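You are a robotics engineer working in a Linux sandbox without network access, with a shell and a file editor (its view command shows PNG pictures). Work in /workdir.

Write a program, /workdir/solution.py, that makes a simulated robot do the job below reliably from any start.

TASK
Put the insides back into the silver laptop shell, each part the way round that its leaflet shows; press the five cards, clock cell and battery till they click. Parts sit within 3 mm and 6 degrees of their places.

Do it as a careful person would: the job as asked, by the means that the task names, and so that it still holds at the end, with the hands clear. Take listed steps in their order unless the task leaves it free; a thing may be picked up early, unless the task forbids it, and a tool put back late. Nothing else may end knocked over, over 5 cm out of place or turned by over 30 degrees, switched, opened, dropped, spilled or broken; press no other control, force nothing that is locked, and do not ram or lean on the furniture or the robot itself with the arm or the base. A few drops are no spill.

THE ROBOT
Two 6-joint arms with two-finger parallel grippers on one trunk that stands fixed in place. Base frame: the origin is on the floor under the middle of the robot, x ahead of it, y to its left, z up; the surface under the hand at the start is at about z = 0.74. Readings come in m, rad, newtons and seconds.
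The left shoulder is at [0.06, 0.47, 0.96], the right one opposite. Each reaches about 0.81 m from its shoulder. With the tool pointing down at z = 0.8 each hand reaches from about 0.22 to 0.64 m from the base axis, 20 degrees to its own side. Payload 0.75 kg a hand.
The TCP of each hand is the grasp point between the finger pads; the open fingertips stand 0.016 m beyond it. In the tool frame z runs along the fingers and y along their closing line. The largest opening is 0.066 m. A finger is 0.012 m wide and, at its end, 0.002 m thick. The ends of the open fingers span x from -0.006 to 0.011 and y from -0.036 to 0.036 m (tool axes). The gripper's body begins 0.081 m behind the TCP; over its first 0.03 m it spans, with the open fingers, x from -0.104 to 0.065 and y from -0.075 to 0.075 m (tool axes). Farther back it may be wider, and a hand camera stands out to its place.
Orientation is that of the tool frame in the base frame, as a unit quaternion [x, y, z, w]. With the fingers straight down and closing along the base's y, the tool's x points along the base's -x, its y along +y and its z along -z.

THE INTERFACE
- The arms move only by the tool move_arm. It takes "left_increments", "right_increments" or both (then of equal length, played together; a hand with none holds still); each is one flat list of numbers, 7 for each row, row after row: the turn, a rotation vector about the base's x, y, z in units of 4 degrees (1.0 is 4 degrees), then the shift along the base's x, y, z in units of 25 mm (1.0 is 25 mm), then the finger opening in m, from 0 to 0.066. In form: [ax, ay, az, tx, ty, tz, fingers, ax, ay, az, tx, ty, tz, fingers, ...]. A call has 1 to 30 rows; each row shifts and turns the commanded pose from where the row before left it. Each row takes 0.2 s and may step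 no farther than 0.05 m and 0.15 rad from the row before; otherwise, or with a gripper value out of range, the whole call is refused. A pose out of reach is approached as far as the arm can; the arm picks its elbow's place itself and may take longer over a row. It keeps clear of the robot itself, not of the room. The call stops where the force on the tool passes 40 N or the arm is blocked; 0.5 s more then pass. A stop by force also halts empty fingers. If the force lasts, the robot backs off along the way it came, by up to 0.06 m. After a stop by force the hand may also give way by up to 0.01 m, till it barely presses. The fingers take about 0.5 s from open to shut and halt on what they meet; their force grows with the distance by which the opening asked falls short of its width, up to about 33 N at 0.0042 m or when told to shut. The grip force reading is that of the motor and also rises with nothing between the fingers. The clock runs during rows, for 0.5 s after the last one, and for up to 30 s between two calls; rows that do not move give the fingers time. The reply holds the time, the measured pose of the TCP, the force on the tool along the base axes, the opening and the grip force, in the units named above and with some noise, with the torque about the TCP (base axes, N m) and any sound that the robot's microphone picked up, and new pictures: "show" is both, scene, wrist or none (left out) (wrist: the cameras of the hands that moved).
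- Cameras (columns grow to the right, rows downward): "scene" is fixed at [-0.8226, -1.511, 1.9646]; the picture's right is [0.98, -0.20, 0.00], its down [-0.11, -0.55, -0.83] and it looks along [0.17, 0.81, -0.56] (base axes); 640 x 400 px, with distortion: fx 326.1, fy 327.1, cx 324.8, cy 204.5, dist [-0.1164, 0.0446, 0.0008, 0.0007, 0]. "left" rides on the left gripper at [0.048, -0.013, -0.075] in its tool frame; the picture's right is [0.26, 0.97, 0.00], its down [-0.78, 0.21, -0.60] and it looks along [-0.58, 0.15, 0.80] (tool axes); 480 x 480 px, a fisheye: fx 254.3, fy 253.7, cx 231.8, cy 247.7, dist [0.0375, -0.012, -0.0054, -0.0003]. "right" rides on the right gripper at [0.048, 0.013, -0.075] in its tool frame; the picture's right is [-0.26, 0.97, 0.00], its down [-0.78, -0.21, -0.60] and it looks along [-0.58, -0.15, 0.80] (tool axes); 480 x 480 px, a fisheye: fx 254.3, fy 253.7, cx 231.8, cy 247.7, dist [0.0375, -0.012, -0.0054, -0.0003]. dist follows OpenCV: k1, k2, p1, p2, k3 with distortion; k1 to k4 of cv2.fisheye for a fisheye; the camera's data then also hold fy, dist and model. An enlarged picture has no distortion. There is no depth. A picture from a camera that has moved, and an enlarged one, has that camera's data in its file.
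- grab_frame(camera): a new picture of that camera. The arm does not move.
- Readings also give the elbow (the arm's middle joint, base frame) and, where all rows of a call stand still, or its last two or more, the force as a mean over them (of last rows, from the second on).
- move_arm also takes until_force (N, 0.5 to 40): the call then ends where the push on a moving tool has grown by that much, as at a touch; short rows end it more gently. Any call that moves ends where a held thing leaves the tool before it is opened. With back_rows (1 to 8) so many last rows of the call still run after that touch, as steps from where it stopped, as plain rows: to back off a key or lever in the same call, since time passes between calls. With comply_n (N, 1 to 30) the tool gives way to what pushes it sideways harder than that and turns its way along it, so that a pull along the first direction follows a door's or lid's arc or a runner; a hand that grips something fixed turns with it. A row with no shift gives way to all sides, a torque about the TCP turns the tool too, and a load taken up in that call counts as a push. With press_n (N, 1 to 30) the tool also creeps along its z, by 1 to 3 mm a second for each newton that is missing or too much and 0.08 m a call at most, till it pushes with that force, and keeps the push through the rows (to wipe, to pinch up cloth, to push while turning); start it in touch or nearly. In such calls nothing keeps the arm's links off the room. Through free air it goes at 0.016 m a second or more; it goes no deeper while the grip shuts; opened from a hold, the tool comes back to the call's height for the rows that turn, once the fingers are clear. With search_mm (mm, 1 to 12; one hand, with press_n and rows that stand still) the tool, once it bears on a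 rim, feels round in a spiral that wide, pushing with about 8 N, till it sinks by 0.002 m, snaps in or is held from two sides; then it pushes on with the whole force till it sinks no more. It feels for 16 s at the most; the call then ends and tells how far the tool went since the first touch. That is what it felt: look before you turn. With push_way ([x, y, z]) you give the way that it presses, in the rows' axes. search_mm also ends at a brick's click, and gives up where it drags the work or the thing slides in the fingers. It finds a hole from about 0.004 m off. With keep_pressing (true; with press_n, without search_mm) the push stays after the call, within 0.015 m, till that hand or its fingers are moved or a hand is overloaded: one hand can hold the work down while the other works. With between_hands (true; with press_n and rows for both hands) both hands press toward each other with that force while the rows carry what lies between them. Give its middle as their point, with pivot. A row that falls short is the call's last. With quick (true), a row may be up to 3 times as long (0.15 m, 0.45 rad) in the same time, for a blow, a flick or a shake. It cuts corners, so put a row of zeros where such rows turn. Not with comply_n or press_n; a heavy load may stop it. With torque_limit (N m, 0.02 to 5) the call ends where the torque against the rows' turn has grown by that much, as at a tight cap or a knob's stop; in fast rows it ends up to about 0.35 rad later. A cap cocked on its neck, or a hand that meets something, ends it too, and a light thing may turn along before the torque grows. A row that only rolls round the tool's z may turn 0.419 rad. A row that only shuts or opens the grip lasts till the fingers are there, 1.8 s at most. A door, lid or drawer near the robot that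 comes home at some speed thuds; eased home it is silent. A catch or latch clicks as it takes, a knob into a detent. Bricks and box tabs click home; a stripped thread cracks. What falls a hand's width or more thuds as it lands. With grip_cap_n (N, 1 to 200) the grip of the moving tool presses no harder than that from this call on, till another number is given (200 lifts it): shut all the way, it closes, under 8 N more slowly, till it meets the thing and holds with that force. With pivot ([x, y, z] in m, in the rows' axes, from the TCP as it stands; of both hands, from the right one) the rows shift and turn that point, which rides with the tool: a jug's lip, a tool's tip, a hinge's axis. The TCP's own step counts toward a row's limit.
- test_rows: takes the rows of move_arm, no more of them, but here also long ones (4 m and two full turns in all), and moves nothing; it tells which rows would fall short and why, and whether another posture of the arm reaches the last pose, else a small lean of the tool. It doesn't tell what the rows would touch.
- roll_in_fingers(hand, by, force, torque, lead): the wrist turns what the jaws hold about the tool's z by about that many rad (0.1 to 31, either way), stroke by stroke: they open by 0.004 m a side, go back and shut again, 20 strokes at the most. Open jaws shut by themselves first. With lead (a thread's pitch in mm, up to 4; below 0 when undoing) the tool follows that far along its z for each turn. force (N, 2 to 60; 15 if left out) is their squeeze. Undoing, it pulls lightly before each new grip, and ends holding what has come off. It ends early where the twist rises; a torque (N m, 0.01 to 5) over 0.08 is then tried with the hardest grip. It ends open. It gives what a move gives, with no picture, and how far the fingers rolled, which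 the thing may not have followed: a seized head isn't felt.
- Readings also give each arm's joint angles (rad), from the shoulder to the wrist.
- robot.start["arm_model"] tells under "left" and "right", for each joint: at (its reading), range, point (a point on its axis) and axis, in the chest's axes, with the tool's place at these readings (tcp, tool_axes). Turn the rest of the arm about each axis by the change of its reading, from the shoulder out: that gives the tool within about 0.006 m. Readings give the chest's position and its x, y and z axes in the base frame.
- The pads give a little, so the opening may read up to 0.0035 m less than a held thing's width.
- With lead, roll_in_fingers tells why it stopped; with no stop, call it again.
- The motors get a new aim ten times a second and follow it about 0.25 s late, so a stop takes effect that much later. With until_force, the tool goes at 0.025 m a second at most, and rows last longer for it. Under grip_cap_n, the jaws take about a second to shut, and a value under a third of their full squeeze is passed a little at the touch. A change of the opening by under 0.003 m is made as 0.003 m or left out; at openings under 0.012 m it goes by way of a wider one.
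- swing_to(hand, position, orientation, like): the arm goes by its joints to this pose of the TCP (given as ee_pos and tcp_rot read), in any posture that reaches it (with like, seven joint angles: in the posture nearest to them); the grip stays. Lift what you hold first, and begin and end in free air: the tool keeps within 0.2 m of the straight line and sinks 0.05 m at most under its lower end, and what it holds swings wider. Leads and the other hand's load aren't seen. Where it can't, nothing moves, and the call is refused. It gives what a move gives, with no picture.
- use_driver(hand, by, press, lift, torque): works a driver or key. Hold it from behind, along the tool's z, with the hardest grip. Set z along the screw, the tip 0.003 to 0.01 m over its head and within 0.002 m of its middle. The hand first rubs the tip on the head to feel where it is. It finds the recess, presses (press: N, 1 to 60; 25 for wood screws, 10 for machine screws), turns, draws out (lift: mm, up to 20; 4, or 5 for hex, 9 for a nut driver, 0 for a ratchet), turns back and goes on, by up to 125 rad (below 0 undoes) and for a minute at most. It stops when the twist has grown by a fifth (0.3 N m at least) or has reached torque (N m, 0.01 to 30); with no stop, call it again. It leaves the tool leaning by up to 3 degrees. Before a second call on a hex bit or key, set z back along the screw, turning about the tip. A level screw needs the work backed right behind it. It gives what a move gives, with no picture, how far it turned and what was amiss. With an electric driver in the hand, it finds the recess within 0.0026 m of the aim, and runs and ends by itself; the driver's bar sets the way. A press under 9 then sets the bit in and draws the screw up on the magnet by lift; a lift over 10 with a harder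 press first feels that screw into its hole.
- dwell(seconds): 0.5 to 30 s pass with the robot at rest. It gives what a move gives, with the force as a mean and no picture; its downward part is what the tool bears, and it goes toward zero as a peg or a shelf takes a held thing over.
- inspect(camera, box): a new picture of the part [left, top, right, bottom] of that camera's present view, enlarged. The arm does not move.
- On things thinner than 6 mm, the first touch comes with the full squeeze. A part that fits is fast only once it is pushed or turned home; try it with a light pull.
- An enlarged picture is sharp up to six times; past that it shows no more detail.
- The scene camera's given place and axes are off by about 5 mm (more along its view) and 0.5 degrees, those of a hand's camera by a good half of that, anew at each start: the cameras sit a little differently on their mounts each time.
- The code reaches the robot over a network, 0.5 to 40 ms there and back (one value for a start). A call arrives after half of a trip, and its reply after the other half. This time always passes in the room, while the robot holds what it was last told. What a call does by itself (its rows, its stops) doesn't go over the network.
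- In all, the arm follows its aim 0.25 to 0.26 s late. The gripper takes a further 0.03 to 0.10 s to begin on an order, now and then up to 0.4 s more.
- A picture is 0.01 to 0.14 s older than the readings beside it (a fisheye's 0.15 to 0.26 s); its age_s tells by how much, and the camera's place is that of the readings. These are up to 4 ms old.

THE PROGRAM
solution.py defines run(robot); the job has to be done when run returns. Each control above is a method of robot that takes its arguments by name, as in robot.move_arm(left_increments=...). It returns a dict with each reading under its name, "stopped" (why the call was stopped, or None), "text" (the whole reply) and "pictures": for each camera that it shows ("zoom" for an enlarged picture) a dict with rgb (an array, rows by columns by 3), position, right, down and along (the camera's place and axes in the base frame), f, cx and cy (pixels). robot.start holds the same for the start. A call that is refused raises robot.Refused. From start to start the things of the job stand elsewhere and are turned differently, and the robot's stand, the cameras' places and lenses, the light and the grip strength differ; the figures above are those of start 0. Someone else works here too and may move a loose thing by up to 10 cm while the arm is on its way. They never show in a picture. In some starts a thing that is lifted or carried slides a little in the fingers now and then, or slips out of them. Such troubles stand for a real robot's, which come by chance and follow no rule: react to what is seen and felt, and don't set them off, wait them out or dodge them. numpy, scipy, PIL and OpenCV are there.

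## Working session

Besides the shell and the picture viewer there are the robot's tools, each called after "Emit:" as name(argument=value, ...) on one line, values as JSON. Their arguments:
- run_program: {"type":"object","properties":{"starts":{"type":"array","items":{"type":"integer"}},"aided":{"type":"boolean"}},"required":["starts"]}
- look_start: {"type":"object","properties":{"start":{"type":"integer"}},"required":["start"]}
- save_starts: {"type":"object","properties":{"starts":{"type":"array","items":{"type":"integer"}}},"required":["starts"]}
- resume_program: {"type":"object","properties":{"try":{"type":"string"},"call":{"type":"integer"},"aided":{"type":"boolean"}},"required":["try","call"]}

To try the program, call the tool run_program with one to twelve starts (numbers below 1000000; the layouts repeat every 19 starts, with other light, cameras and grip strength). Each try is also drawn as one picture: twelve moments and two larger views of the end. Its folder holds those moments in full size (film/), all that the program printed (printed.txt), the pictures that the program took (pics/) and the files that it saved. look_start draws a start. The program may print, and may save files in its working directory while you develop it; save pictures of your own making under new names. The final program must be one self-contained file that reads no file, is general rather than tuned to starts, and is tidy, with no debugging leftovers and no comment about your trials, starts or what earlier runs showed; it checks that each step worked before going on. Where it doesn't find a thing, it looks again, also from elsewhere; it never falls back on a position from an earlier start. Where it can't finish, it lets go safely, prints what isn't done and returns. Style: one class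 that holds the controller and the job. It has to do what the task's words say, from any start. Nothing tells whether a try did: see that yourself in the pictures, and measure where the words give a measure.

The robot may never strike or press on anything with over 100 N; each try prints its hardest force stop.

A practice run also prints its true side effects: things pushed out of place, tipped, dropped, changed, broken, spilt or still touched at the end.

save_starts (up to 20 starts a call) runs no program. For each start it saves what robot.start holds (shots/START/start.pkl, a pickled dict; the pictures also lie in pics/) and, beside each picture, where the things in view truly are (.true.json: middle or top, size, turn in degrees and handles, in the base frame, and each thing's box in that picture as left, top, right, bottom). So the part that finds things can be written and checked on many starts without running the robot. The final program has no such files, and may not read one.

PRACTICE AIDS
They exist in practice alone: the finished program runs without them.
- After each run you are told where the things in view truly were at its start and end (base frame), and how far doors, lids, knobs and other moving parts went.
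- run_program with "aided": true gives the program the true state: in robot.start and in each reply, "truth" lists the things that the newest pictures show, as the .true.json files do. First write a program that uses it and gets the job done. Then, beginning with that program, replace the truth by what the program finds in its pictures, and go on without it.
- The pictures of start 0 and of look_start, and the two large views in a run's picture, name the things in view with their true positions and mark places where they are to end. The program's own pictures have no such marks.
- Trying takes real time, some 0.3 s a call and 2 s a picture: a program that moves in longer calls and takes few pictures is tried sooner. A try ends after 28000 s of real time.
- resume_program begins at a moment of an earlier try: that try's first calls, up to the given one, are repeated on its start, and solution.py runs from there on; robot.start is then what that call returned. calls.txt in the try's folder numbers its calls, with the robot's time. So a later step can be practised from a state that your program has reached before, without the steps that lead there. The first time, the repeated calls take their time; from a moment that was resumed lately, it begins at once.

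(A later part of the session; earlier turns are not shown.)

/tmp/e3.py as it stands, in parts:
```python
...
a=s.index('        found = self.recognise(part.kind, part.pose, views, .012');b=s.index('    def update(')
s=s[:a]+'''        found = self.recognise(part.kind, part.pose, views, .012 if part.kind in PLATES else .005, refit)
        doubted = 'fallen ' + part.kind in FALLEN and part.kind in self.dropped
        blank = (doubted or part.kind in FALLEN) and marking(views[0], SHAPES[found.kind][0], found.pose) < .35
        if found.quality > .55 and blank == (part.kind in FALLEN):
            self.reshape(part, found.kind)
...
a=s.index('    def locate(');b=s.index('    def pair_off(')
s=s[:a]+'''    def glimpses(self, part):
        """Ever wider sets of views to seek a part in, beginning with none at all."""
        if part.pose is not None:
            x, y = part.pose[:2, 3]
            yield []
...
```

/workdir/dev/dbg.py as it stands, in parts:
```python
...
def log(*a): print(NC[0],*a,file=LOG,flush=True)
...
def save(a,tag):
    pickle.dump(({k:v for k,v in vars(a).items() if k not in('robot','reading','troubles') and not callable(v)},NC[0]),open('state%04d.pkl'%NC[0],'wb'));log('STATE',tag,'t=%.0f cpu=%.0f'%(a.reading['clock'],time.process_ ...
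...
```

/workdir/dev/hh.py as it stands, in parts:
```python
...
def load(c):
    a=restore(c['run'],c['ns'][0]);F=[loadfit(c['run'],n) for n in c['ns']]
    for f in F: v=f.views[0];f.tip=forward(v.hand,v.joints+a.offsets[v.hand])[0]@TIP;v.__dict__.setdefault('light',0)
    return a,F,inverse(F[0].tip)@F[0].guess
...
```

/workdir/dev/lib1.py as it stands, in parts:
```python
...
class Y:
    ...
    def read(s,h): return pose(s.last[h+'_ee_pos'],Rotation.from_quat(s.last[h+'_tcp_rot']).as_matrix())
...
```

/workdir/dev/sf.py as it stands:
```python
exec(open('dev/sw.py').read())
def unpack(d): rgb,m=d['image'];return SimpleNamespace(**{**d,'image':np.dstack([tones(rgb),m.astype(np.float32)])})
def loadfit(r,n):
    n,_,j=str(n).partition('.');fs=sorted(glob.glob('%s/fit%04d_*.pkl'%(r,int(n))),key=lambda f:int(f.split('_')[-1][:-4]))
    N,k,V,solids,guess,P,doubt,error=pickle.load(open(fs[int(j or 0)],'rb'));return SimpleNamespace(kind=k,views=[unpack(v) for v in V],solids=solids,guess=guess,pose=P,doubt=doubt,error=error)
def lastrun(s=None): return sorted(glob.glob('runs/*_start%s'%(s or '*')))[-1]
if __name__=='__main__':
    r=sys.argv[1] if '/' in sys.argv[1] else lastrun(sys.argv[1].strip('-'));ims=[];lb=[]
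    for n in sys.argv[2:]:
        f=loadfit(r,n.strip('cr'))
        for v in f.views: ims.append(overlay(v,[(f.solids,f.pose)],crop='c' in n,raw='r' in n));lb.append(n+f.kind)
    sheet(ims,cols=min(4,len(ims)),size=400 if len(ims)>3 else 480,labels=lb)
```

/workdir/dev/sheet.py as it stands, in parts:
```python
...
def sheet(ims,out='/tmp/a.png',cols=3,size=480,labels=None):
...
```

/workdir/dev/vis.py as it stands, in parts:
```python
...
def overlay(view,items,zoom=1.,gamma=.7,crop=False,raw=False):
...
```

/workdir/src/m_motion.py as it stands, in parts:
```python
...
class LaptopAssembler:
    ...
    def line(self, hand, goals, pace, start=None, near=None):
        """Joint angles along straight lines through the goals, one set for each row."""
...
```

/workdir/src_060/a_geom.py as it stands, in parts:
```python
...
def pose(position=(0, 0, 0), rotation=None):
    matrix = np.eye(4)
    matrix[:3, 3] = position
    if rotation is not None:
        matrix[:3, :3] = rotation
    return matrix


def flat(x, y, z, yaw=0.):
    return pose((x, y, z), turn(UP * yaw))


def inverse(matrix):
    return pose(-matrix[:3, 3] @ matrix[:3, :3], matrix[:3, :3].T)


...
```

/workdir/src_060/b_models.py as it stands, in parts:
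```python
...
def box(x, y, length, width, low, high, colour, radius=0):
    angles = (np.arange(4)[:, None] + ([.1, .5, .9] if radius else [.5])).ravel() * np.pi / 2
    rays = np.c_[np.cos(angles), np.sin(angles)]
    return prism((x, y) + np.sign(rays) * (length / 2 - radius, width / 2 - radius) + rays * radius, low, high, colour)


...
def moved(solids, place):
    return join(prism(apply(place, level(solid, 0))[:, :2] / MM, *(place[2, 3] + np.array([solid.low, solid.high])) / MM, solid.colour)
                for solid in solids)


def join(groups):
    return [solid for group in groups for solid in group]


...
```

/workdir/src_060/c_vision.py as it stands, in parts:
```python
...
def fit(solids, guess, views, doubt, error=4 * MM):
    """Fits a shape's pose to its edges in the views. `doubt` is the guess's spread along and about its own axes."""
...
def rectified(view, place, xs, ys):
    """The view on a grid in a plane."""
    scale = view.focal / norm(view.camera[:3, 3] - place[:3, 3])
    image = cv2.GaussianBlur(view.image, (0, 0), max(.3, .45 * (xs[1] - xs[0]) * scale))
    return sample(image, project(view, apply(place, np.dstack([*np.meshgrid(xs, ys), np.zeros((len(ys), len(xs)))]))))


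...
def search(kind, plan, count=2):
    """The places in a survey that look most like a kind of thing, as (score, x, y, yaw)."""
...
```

```bash
cd /workdir; awk '$1>=770 && $1<=841' runs/062_start56/log.txt | grep -v 'fit .* q0\.[0-3]' | cut -c1-200; python3 - <<'EOF'
import glob,re
for f in sorted(glob.glob('runs/05[5-9]*/log.txt')+glob.glob('runs/062*/log.txt')):
    L=open(f).read().split('\n')
    for i,l in enumerate(L):
        if '> lay_down' in l:
            j=i
            while '> insert' not in L[j]: j-=1
            k=j
            while '> pick' not in L[k]: k-=1
            hs=[re.search(r'lower h (\S+)',x).group(1) for x in L[j:i] if 'lower h' in x]
            fs=[re.search(r'q(\S+) n(\d+) (\[.*\])',x) for x in L[k:i] if 'fit upright' in x]
            m=next((x for x in L[i:i+30] if 'inspect' in x),'')
            print(f[5:-8],L[k].split()[-1],' '.join(hs),'=>',m.split('][')[-1])
EOF
```

```text
772    lower h 0.0 miss [ 0.5 -0.2 -0.   1.7] bear 3.0/5.4
773    pinch gap 8.9 F 32.6
775      fit upright caddy q0.91 n214 [0.0 0.5 -0.4 | -0.3 -0.6 0.1] z16.0
775    route upright caddy c0.2 left w9 tip[ 0.4 -1.3 49.9] lean6 
775  > insert left
777      fit upright caddy q0.80 n198 [-0.0 -0.0 -0.3 | 0.1 -0.0 0.0] z34.5
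778      fit ? q0.75 n809 [0.9 0.5 0.2 | 0.3 0.0 0.2] z0.7
793    lower h -1.2 miss [-0.1  1.1  1.2 -4.8] bear 5.7/5.2
793  > lay_down left
798      fit ? q0.81 n444 [-0.8 -0.7 -0.5 | -0.0 -0.0 -0.1] z0.0
798      fit caddy q1.00 n154 [0.0 0.3 -0.4 | -0.4 0.1 -0.1] z-740.4
798      fit caddy q1.00 n155 [-0.5 0.4 -0.8 | -0.8 -0.8 -0.5] z-740.9
798    inspect caddy True [0.2 0.3 -0.9 | -0.8 -0.8 -0.2][0.2 0.3 0.0 | -0.0 0.0 -0.2]
798 STATE drive t=1379 cpu=75
800   at [333.1 -307.8 -1.8 | 0.3 0.2 99.5] ([0.342, -0.307, 0.747], -80.0, 0)
803    lower h 0.0 miss [ 1.  -0.2 -0.   1.2] bear 3.5/5.7
805    shove right 45.1 to [325.3 -265.4 -1.8 | 0.3 0.2 91.0]
805 STATE drive t=1395 cpu=77
808   at [330.8 -265.8 -2.2 | 0.4 0.0 91.0] ([0.338, -0.265, 0.747], -89.0, 0)
808  > stand_up drive
812    lower h -0.5 miss [0.6 0.3 0.5 1.6] bear 3.3/5.9
817  > follow_shell
819      fit ? q0.86 n589 [-11.2 -2.6 -0.8 | -0.1 -0.0 -1.5] z-0.4
819 STATE upright drive t=1434 cpu=78
821      fit upright drive q0.78 n60 [0.4 5.7 0.0 | -0.0 0.0 -0.2] z0.4
821   at [318.7 -196.0 0.4 | -0.0 -0.0 89.3] ([0.337, -0.195, 0.804], -90.0, 90)
821    route upright drive c0.4 right w13 tip[ -0.    0.1 104.5] lean6 
821  > pick upright drive
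823      fit upright drive q0.57 n138 [-0.0 2.5 -0.1 | -0.0 -0.0 -0.2] z0.4
823      fit upright drive q0.57 n135 [-2.8 0.0 -0.1 | -0.0 -0.0 -0.2] z0.4
823      fit upright drive q0.58 n143 [2.8 2.5 -0.1 | -0.0 -0.0 -0.1] z0.4
823      fit upright drive q0.58 n141 [0.0 0.4 -0.1 | -0.0 -0.0 -0.1] z0.4
823      fit upright drive q0.56 n133 [-0.0 0.0 -0.1 | -0.0 -0.0 -0.2] z0.4
827    lower h -0.2 miss [ 1.2  0.3  0.2 -0.3] bear 3.0/5.6
828    pinch gap 12.2 F 33.1
830      fit upright drive q0.46 n42 [2.6 -0.1 -0.1 | -0.1 0.2 0.6] z15.5
830    route upright drive c0.2 right w13 tip[ -0.9   1.2 104.6] lean7 
830  > insert right
832      fit upright drive q0.40 n29 [-0.1 -0.4 0.0 | -0.0 -0.1 0.1] z35.7
833      fit ? q0.74 n1281 [-0.6 -0.7 -1.1 | 0.0 -0.0 0.0] z-0.7
840    lower h 8.1 miss [ 0.1 -0.6 -8.1 -3.1] bear 5.4/4.7
841    hop miss [ 1.7  1.3 -8.7 -0.1]
055_start2 caddy 0.2 => -0.2 0.0 0.0 | -0.0 -0.0 0.2]
055_start4 caddy 1.6 => -0.1 0.4 0.0 | -0.0 -0.0 -0.1]
055_start4 drive 0.9 => -17.4 1.1 2.9 | 3.6 0.5 -1.1]
056_start10 caddy 10.6 11.0 11.7 11.7 8.9 9.3 11.2 11.3 10.8 9.8 10.5 7.8 => -0.0 -0.4 -0.0 | 0.0 -0.0 -0.1]
056_start11 caddy 0.8 => -0.1 0.5 0.0 | -0.0 -0.0 0.0]
056_start11 drive 5.5 6.2 6.5 5.8 6.1 5.4 5.7 5.5 4.4 5.2 4.8 4.3 4.3 => -23.5 -4.7 4.1 | -3.3 -0.8 -6.4]
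056_start12 caddy -1.4 => 0.1 0.0 0.0 | 0.0 -0.0 -0.0]
056_start12 drive 8.0 0.3 => -14.2 -0.2 -0.8 | 0.1 0.3 -0.2]
056_start3 caddy -0.5 => 0.5 -0.6 0.0 | -0.0 -0.0 0.0]
056_start3 drive 3.5 2.7 2.4 => -22.4 0.3 -0.9 | -0.0 0.6 -0.6]
056_start6 caddy 1.0 => 0.7 -0.2 -0.0 | -0.0 -0.0 -0.1]
056_start6 drive 0.7 => -31.3 0.1 -1.3 | 0.4 0.2 -0.5]
056_start8 caddy -0.1 => -0.0 0.6 0.0 | 0.0 -0.0 -0.1]
056_start8 drive 4.5 3.9 4.0 4.2 4.3 3.7 3.9 4.2 3.8 3.8 3.5 3.5 3.3 => -12.2 0.2 -0.9 | 0.1 0.1 -0.5]
056_start9 caddy 2.4 2.0 1.8 => 0.3 -0.6 0.0 | 0.0 0.0 -0.1]
057_start13 caddy -1.4 => 0.1 -0.0 -0.0 | 0.0 -0.0 -0.2]
057_start13 drive 3.4 4.6 4.1 3.8 1.4 => -19.0 0.4 0.1 | -0.3 0.9 -0.1]
057_start14 caddy 2.0 1.5 => 0.4 0.3 -0.0 | 0.0 0.0 0.0]
057_start14 drive 6.4 4.5 4.7 4.0 3.8 3.7 3.0 3.5 4.4 4.6 4.7 4.6 4.1 => -20.8 5.6 5.0 | 5.1 0.3 3.1]
057_start15 caddy 2.0 1.2 => 0.5 -0.7 0.0 | -0.0 0.0 -0.0]
057_start15 drive 0.7 => -18.0 0.3 -0.8 | 0.1 0.1 -0.5]
057_start16 caddy 8.1 7.0 8.0 8.0 1.4 => 0.2 -0.4 0.0 | -0.0 0.0 0.0]
057_start16 drive 4.7 3.6 3.8 3.9 3.9 3.5 3.7 2.9 3.9 3.5 3.7 3.6 3.2 => -17.4 0.2 -0.5 | 0.0 0.0 -0.6]
057_start17 caddy 2.5 2.9 2.7 2.4 2.3 2.5 2.4 2.5 2.2 2.5 2.6 2.5 3.3 => -0.1 -0.2 0.0 | 0.0 -0.0 0.1]
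057_start17 drive 0.3 => -15.1 0.2 -0.8 | -0.0 0.2 -0.4]
058_start23 caddy 1.0 => 0.1 0.1 0.0 | 0.0 0.0 -0.1]
058_start23 drive 3.8 2.7 => -12.8 -0.3 -0.8 | 0.0 0.2 -0.2]
058_start28 caddy 1.5 => -0.0 1.0 0.0 | -0.0 0.0 -0.2]
058_start28 drive -1.1 => -10.0 0.3 -0.7 | -0.2 0.1 -0.4]
058_start29 caddy 8.4 8.9 7.8 7.6 8.2 8.0 8.3 6.1 => 0.4 -0.7 0.0 | -0.0 0.0 -0.0]
058_start29 drive 0.7 => -18.1 -0.1 -1.1 | -0.0 0.2 0.0]
058_start31 caddy -1.0 => -0.0 0.0 0.0 | -0.0 0.0 -0.0]
058_start31 drive -0.0 => -17.8 0.2 0.3 | 1.8 0.1 0.2]
058_start33 caddy 1.8 => 0.3 -0.0 0.0 | 0.0 -0.0 -0.3]
058_start33 drive 1.0 => -16.5 -0.2 -0.9 | 0.2 0.1 -0.3]
058_start37 caddy 0.2 => -1.2 0.3 0.0 | 0.0 0.0 0.6]
058_start37 drive 2.1 => -32.3 -0.2 -0.9 | 0.5 -0.2 -0.3]
058_start40 caddy 6.2 6.6 6.2 6.3 6.0 5.1 6.5 4.3 4.4 5.3 3.7 => -0.0 -0.2 0.0 | -0.0 0.0 0.2]
059_start26 caddy 2.7 => 0.5 -0.0 0.0 | -0.0 -0.0 -0.0]
059_start27 caddy 0.1 => 0.3 -0.2 0.0 | 0.0 0.0 0.0]
059_start27 drive -0.2 => -21.4 0.0 -1.1 | 0.0 0.3 -0.5]
059_start30 caddy -1.9 => -0.0 0.3 -0.0 | 0.0 0.0 -0.0]
059_start30 drive 7.7 7.5 7.0 7.7 7.8 6.3 7.2 6.2 6.5 7.0 6.9 6.8 5.1 => -18.5 1.4 3.9 | 3.6 0.1 1.9]
059_start31 caddy -1.0 => 0.4 0.4 -0.0 | -0.0 0.0 0.2]
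059_start31 drive 3.0 => -20.7 -0.1 -1.0 | 0.2 0.0 -0.5]
059_start32 caddy 6.4 7.1 4.1 => 0.1 -0.5 0.0 | -0.0 -0.0 0.0]
059_start32 drive 5.6 5.0 5.9 5.8 5.3 4.7 5.4 4.3 5.0 5.5 5.2 4.2 4.8 => -22.6 1.5 3.5 | 3.6 -0.0 1.4]
059_start38 caddy -0.7 => -3.0 0.1 3.8 | -0.6 6.3 -1.2]
059_start40 caddy 12.5 11.8 13.1 13.0 12.9 12.4 13.3 12.7 13.1 12.7 10.2 => -0.1 0.7 0.0 | -0.0 0.0 -0.1]
062_start45 caddy 4.4 0.8 => 0.3 -0.4 0.0 | 0.0 -0.0 -0.1]
062_start45 drive 2.8 => -22.8 0.1 -0.5 | 0.0 0.6 -0.4]
062_start46 caddy -0.1 => 0.1 -0.1 -0.0 | -0.0 0.0 0.1]
062_start46 drive 2.0 => -19.1 -0.3 -1.0 | 0.1 0.2 0.0]
062_start49 caddy 6.3 6.7 6.2 5.9 3.4 => 4.5 11.7 3.8 | 3.2 0.1 5.9]
062_start49 drive 1.9 => -19.1 -0.2 -0.8 | 0.2 0.5 -0.1]
062_start50 caddy 4.5 2.1 => -2.6 0.8 2.7 | 0.5 3.5 -0.3]
062_start50 drive 1.3 => -21.3 0.1 -0.9 | 0.2 0.3 -0.5]
062_start56 caddy -1.2 => 0.2 0.3 0.0 | -0.0 0.0 -0.2]
062_start56 drive 8.1 8.2 8.4 7.2 6.3 6.6 7.2 6.4 4.4 => -24.3 -13.4 5.3 | -5.5 0.4 -4.9]
062_start57 caddy -1.2 => -0.3 0.2 0.0 | 0.0 -0.0 -0.4]
062_start57 drive 0.4 => -19.4 -0.2 -0.5 | 0.4 0.6 -0.5]
062_start59 caddy -0.1 => 0.1 0.5 0.0 | 0.0 -0.0 0.2]
062_start59 drive 0.8 => -19.2 0.0 -1.2 | 0.3 0.4 0.1]
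```

```bash
cd /workdir; python3 dev/sf.py runs/062_start56 821.20 823 823r 830 830r 832 832r 833r 2>&1 | tail -3; ls runs/062_start56/fit0821* | wc -l
```

```text
21
```

View /tmp/a.png

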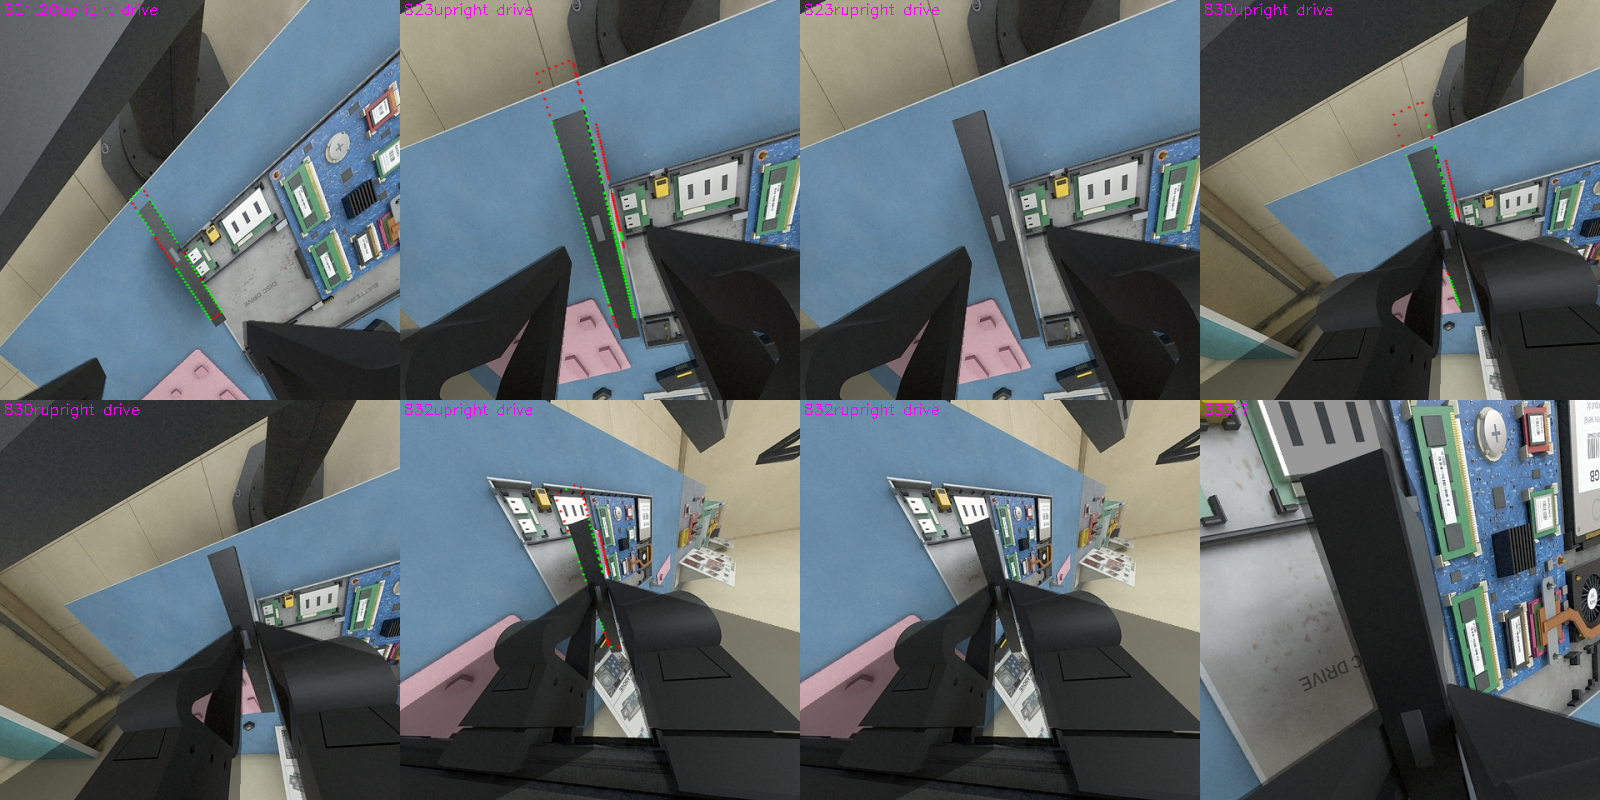

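```bash
cd /workdir; cat > dev/up.py <<'EOF'
__name__='x';exec(open('dev/sf.py').read())
import re
ims=[];lb=[]
for r in sys.argv[2:]:
    r='runs/'+r;L=open(r+'/log.txt').read().split('\n')
    for i,l in enumerate(L):
        if '> lay_down' in l:
            k=i
            while '> pick' not in L[k]: k-=1
            if sys.argv[1] not in L[k]: continue
            ns=list(dict.fromkeys(int(x.split()[0]) for x in L[k:i] if 'fit upright' in x))
            print(r,[x.split('upright')[1][7:] for x in L[k-3:i] if 'fit upright' in x and int(x.split()[0]) in ns][-2:])
            for n in ns[-2:]:
                try: f=loadfit(r,n)
                except Exception: continue
                ims.append(overlay(f.views[0],[(f.solids,f.pose)],crop=True));lb.append(r[5:]+' %d'%n)
sheet(ims,cols=4,size=400,labels=lb)
EOF
python3 dev/up.py drive 056_start11 057_start14 059_start30 059_start32 056_start8 057_start16
```

```text
runs/056_start11 ['q0.18 n18 [0.4 0.2 -0.0 | -0.0 0.0 -0.4] z37.5', 'q0.41 n37 [-0.5 -3.6 -0.0 | 0.3 -0.1 0.7] z36.8']
runs/057_start14 ['q0.53 n50 [-0.2 -2.4 -0.0 | 0.1 -0.1 0.7] z38.6', 'q0.56 n52 [-0.2 2.2 0.0 | -0.3 -0.1 0.8] z38.6']
runs/059_start30 ['q0.34 n40 [-0.0 -2.6 -0.0 | 0.3 -0.0 -0.0] z36.0', 'q0.46 n55 [-0.5 3.7 0.1 | 0.1 -0.4 0.1] z36.2']
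runs/059_start32 ['q0.34 n39 [-0.2 1.1 0.1 | -0.1 -0.1 0.1] z37.7', 'q0.53 n60 [-0.7 2.7 0.2 | 0.3 -0.4 0.4] z37.4']
runs/056_start8 ['q0.58 n70 [0.8 -3.1 -0.2 | 0.7 -0.2 1.6] z33.1', 'q0.56 n68 [0.9 0.8 -0.0 | -0.0 -0.2 1.8] z33.3']
runs/057_start16 ['q0.35 n43 [0.4 -2.1 -0.0 | 0.2 -0.0 -0.1] z35.9', 'q0.37 n45 [0.4 2.6 -0.0 | -0.2 -0.0 0.1] z35.9']
```

View /tmp/a.png

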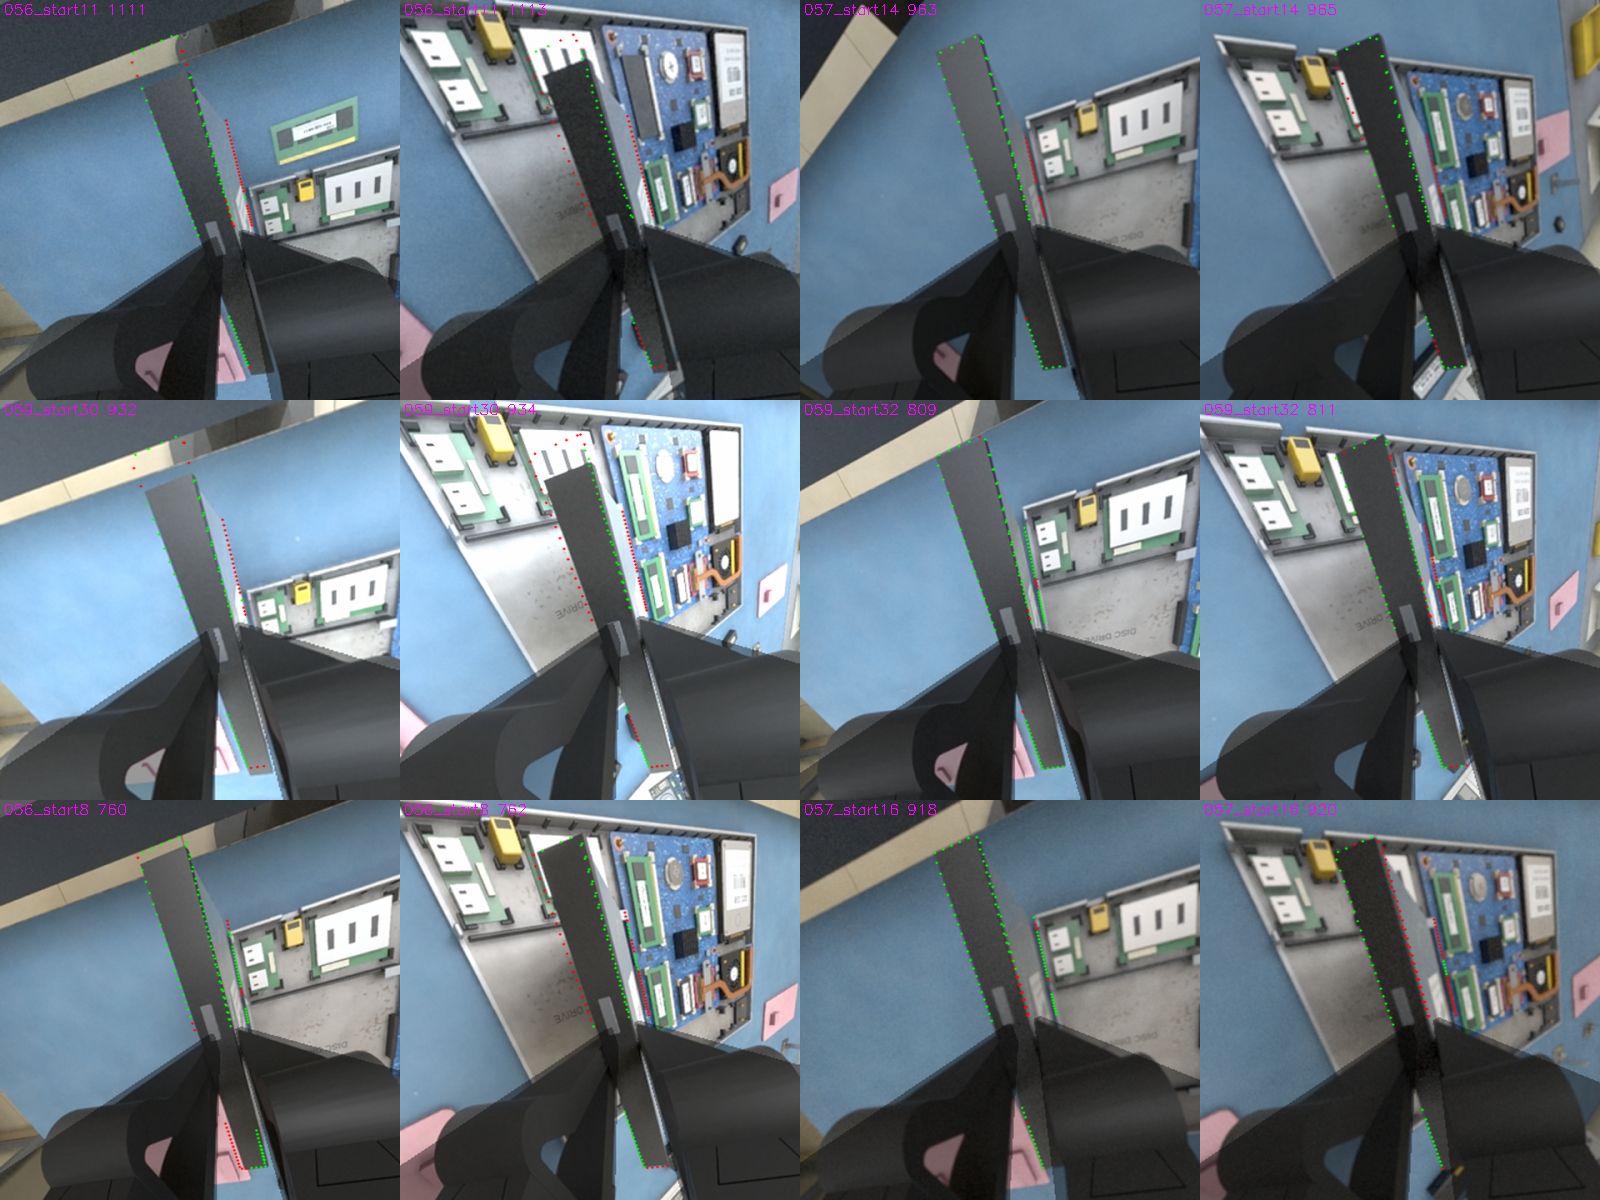

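```bash
cd /workdir; cat > /tmp/b.py <<'EOF'
__name__='x';exec(open('dev/sf.py').read())
import re
ims=[]
for r in sorted(glob.glob('runs/062_*')+glob.glob('runs/061_start[02]')):
    L=open(r+'/log.txt').read().split('\n')
    for i,l in enumerate(L):
        if '> pick upright drive' in l and 'fit upright' in L[i+1]:
            q=float(re.search(r'q(\S+)',L[i+1]).group(1));n=int(L[i+1].split()[0])
            if q>.7 and len(ims)<10:
                f=loadfit(r,n);xs=np.arange(-.012,.012,1e-4);ys=np.arange(-.07,.07,1e-4)
                v=f.views[0];im=rectified(v,f.pose@flat(0,0,.1287),xs,ys)
                im=np.clip((np.exp(im[...,:3])-14)*1.5,0,255).astype(np.uint8).transpose(1,0,2).copy()
                for y in range(-60,61,10): cv2.line(im,(700+y*10,0),(700+y*10,15),(255,0,0),1)
                for y in(-64,64): cv2.line(im,(700+y*10,100),(700+y*10,140),(255,255,0),1)
                for x in (-6.75,0,6.75): cv2.line(im,(500,int(120+x*10)),(530,int(120+x*10)),(255,255,0),1)
                ims.append(im[30:210]);print(r,n,q)
from PIL import Image
Image.fromarray(np.vstack(ims[:7])).save('/tmp/a.png')
EOF
python3 /tmp/b.py
```

```text
runs/061_start0 107 0.84
runs/061_start0 151 0.77
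runs/061_start0 187 0.82
runs/061_start0 226 0.91
runs/061_start0 266 0.8
runs/061_start0 300 0.89
runs/061_start0 342 0.72
runs/061_start2 128 0.98
runs/062_start57 1055 1.0
runs/062_start59 937 0.92
```

View /tmp/a.png

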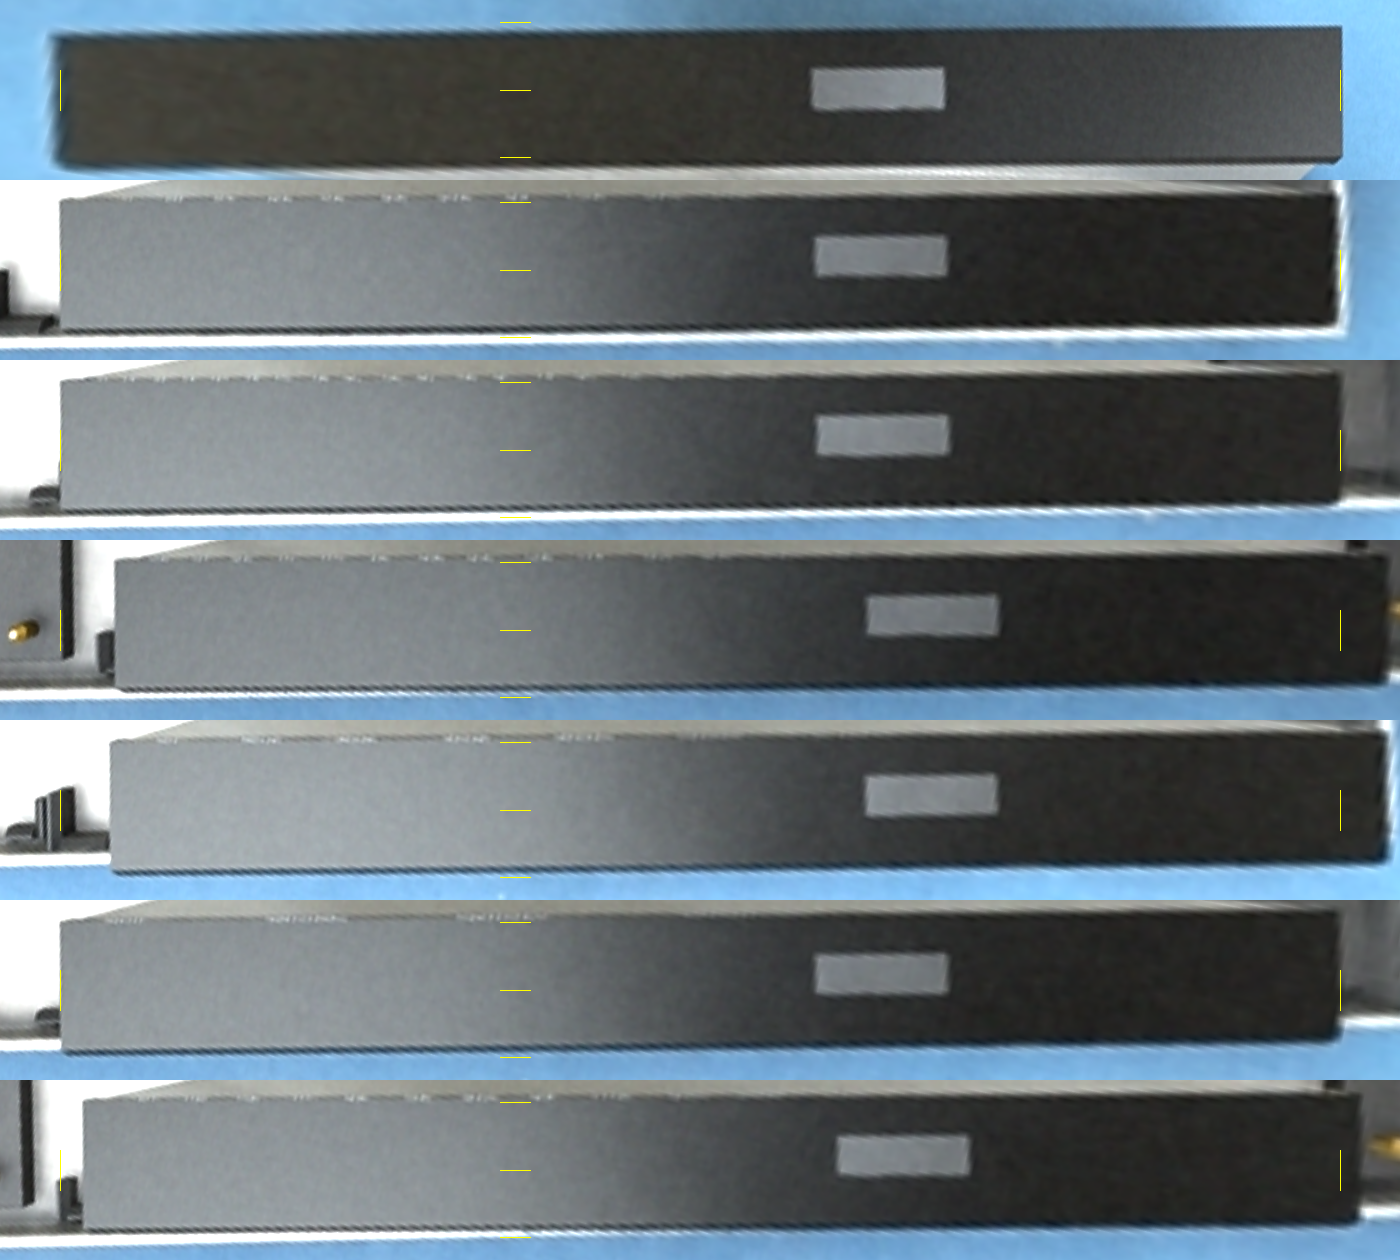

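```bash
cd /workdir; head -12 dev/sw.py; cat > dev/up2.py <<'EOF'
__name__='x';exec(open('dev/sf.py').read())
import re,time
cases=[]
for r in sorted(glob.glob('runs/062_*')+glob.glob('runs/05[6-9]_*')+glob.glob('runs/061_start[02]')):
    L=open(r+'/log.txt').read().split('\n');last=None;ctx='examine';seen=0
    for i,l in enumerate(L):
        if 'STATE' in l: ctx='examine'
        if '> pick' in l: ctx='pick'
        if 'pinch' in l: ctx='hold'
        if '> insert' in l: ctx='slant'
        if '> put_down' in l: ctx='put'
        if 'fit upright drive' in l and int(l.split()[0])!=last and seen<8:
            last=int(l.split()[0]);seen+=1
            for fn in sorted(glob.glob('%s/fit%04d_*.pkl'%(r,last)),key=lambda f:int(f.split('_')[-1][:-4])):
                N,k,V,solids,guess,P,doubt,error=pickle.load(open(fn,'rb'))
                if k=='upright drive': cases.append((r[5:],last,ctx,V,guess,P,doubt,error));break
pickle.dump(cases,open('/tmp/upcases.pkl','wb'));print(len(cases))
EOF
python3 dev/up2.py
```

```text
exec(open('dev/vis.py').read())
def loadV(r):
    V,n,shell,truth=pickle.load(open(r+'/V.pkl','rb'));out=[]
    for d in V:
        rgb,m=d['image'];out.append(SimpleNamespace(**{**d,'image':np.dstack([tones(rgb),m.astype(np.float32)])}))
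    l=0
    for v in out: l=v.light=daylight(v.image,l)
    return out,n,shell,truth
RUNS=['runs/032_start%d'%s for s in (0,1,2,4,5,6,7,8)]
NAMES={'shell':'shell','board':'main board','blower':'blower','caddy':'caddy','drive':'drive','reader':'reader','port':'port board','jack':'jack','speaker':'speaker','hinge':'hinge','pipe':'heat pipe','chip':'core chip','battery':'battery','memory':'memory','storage':'storage','modem':'modem','radio':'radio','cell':'cell'}
def mosaic(V,step=.001):
    X,Y=np.meshgrid(np.arange(.85,.12,-step),np.arange(.8,-.72,-step),indexing='ij');P=np.dstack([X,Y,0*X+.748]);best=np.full(X.shape,-9.);out=np.zeros(X.shape+(3,),np.uint8)
164
```

```bash
cd /workdir; cat > dev/up3.py <<'EOF'
__name__='x';exec(open('dev/sf.py').read())
import time,collections
cases=pickle.load(open('/tmp/upcases.pkl','rb'))
S0=box(0, 0, 13, 125.5, 0, 126, 'steel') + box(0, 0, 13.5, 128, 126, 128.7, 'black')
S1=box(0, 0, 13, 125.5, 0, 126, 'steel') + box(0, 0, 13.2, 128, 126, 128.7, 'black')+box(-.1,18.1,4,13.2,128.7,128.7,'grey')
def button(v,P):
    xs=np.arange(-.012,.012,2e-4);ys=np.arange(-.06,.06,2e-4)
    im=rectified(v,P@flat(0,0,.1287),xs,ys)[...,1]
    T=np.zeros((86,40),np.float32);T[10:76,10:30]=1
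    m=cv2.matchTemplate(im,T,cv2.TM_CCOEFF_NORMED);r,c=np.unravel_index(m.argmax(),m.shape)
    return m.max(),(xs[c]+19.5*2e-4)*1e3,(ys[r]+42.5*2e-4)*1e3-18.1
def top(S,z):
    T=flat(0,0,z);M=moved(S,inverse(T))
    def f(g,V,d,e):
        r=fit(M,g@T,V,d,e);r.pose=r.pose@inverse(T);return r
    return f
variants={'old':top(S0,0),'button':top(S1,0),'top':top(S1,.1287),'only':top(S1[1:],.1287)}
res=collections.defaultdict(list)
for r,n,ctx,V,g,P,doubt,error in cases:
    V=[unpack(v) for v in V];s,bx,by=button(V[0],P)
    if s<.6: print('skip',r,n,ctx,'%.2f'%s);continue
    for dy in (0,4,-4,8,-8):
        g2=g@flat(0,(by+(inverse(g)@P)[1,3]*1e3+dy)*1e-3,0)
        for k,f in variants.items():
            o=f(g2,V,doubt,error);s,x,y=button(V[0],o.pose);res[ctx,k].append((abs(dy),abs(x),abs(y),o.quality,o.count))
for (ctx,k),a in sorted(res.items()):
    a=np.array(a);print('%-8s%-7s'%(ctx,k),len(a)//5,*['| dy%d ok%3.0f%% x%.1f y%.1f q%.2f n%d'%(d,100*(b[:,2]<1).mean(),*np.median(b[:,1:],0)) for d in (0,4,8) for b in [a[a[:,0]==d]]],'qbad %.2f'%np.median(a[a[:,2]>2,3]))
EOF
time python3 dev/up3.py 2>&1 | tail -50
```

```text
skip 056_start10 1008 examine 0.57
skip 056_start10 1010 pick 0.60
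skip 056_start10 1014 examine 0.50
skip 056_start10 1016 examine 0.48
skip 056_start10 1032 examine 0.50
skip 056_start10 1034 pick 0.55
skip 056_start10 1046 examine 0.51
skip 056_start10 1048 examine 0.49
skip 056_start9 1097 pick 0.57
skip 058_start40 891 examine 0.46
skip 058_start40 894 pick 0.56
skip 058_start40 907 examine 0.59
skip 058_start40 909 pick 0.45
skip 058_start40 913 examine 0.57
skip 059_start40 993 examine 0.55
skip 059_start40 997 pick 0.55
skip 059_start40 1011 pick 0.59
examine button  42 | dy0 ok 88% x0.7 y0.0 q0.91 n79 | dy4 ok 88% x0.7 y0.0 q0.89 n79 | dy8 ok 85% x0.7 y0.2 q0.89 n79 qbad 0.55
examine old     42 | dy0 ok 93% x0.9 y0.2 q0.89 n67 | dy4 ok 86% x0.9 y0.2 q0.89 n69 | dy8 ok 76% x0.9 y0.2 q0.89 n66 qbad 0.67
examine only    42 | dy0 ok 88% x0.7 y0.0 q0.90 n120 | dy4 ok 87% x0.7 y0.0 q0.90 n120 | dy8 ok 86% x0.7 y0.0 q0.90 n120 qbad 0.54
examine top     42 | dy0 ok 88% x0.7 y0.0 q0.90 n120 | dy4 ok 87% x0.7 y0.0 q0.88 n120 | dy8 ok 85% x0.7 y0.1 q0.90 n120 qbad 0.54
hold    button  33 | dy0 ok 79% x0.7 y0.4 q0.69 n68 | dy4 ok 68% x0.7 y0.5 q0.68 n67 | dy8 ok  3% x0.7 y8.2 q0.55 n56 qbad 0.56
hold    old     33 | dy0 ok 61% x0.7 y0.8 q0.64 n61 | dy4 ok 62% x0.7 y0.8 q0.64 n61 | dy8 ok  2% x0.7 y8.2 q0.58 n53 qbad 0.59
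hold    only    33 | dy0 ok 94% x0.7 y0.2 q0.95 n192 | dy4 ok 89% x0.7 y0.2 q0.95 n191 | dy8 ok 18% x0.7 y7.7 q0.73 n165 qbad 0.72
hold    top     33 | dy0 ok 88% x0.7 y0.2 q0.87 n246 | dy4 ok 83% x0.7 y0.2 q0.85 n243 | dy8 ok 14% x0.7 y8.2 q0.73 n196 qbad 0.71
pick    button  38 | dy0 ok 97% x0.5 y0.2 q0.71 n172 | dy4 ok 91% x0.5 y0.2 q0.71 n171 | dy8 ok  0% x0.5 y8.0 q0.56 n148 qbad 0.56
pick    old     38 | dy0 ok 97% x0.4 y0.2 q0.62 n147 | dy4 ok 86% x0.4 y0.2 q0.62 n149 | dy8 ok  0% x0.3 y8.0 q0.57 n132 qbad 0.57
pick    only    38 | dy0 ok 97% x0.7 y0.2 q1.00 n404 | dy4 ok 93% x0.7 y0.2 q1.00 n404 | dy8 ok  0% x0.7 y8.5 q0.77 n346 qbad 0.76
pick    top     38 | dy0 ok 95% x0.6 y0.2 q0.73 n419 | dy4 ok 91% x0.7 y0.2 q0.73 n419 | dy8 ok  0% x0.7 y8.1 q0.57 n360 qbad 0.57
put     button  7 | dy0 ok 71% x0.7 y0.2 q0.78 n89 | dy4 ok 64% x0.7 y0.5 q0.72 n87 | dy8 ok 36% x0.7 y7.3 q0.67 n85 qbad 0.64
put     old     7 | dy0 ok 57% x0.7 y0.8 q0.75 n79 | dy4 ok 50% x0.7 y0.8 q0.75 n79 | dy8 ok 29% x0.7 y7.7 q0.72 n77 qbad 0.68
put     only    7 | dy0 ok100% x0.7 y0.2 q0.97 n247 | dy4 ok 79% x0.7 y0.3 q0.96 n222 | dy8 ok 29% x0.7 y5.6 q0.77 n182 qbad 0.76
put     top     7 | dy0 ok 86% x0.7 y0.2 q0.81 n276 | dy4 ok 64% x0.7 y0.5 q0.78 n245 | dy8 ok 29% x0.7 y6.6 q0.66 n216 qbad 0.66
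slant   button  27 | dy0 ok 96% x0.1 y0.2 q0.60 n57 | dy4 ok 87% x0.1 y0.2 q0.59 n56 | dy8 ok  6% x0.3 y7.6 q0.46 n44 qbad 0.46
slant   old     27 | dy0 ok 81% x0.3 y0.4 q0.46 n39 | dy4 ok 81% x0.3 y0.4 q0.48 n39 | dy8 ok  6% x0.4 y7.5 q0.42 n35 qbad 0.42
slant   only    27 | dy0 ok 89% x0.3 y0.4 q0.95 n180 | dy4 ok 87% x0.3 y0.4 q0.95 n179 | dy8 ok  4% x0.3 y7.1 q0.75 n149 qbad 0.75
slant   top     27 | dy0 ok100% x0.1 y0.2 q0.64 n189 | dy4 ok 91% x0.1 y0.2 q0.63 n187 | dy8 ok  4% x0.1 y7.4 q0.54 n155 qbad 0.52
real	1m6.438s
user	2m7.613s
sys	0m1.346s
```

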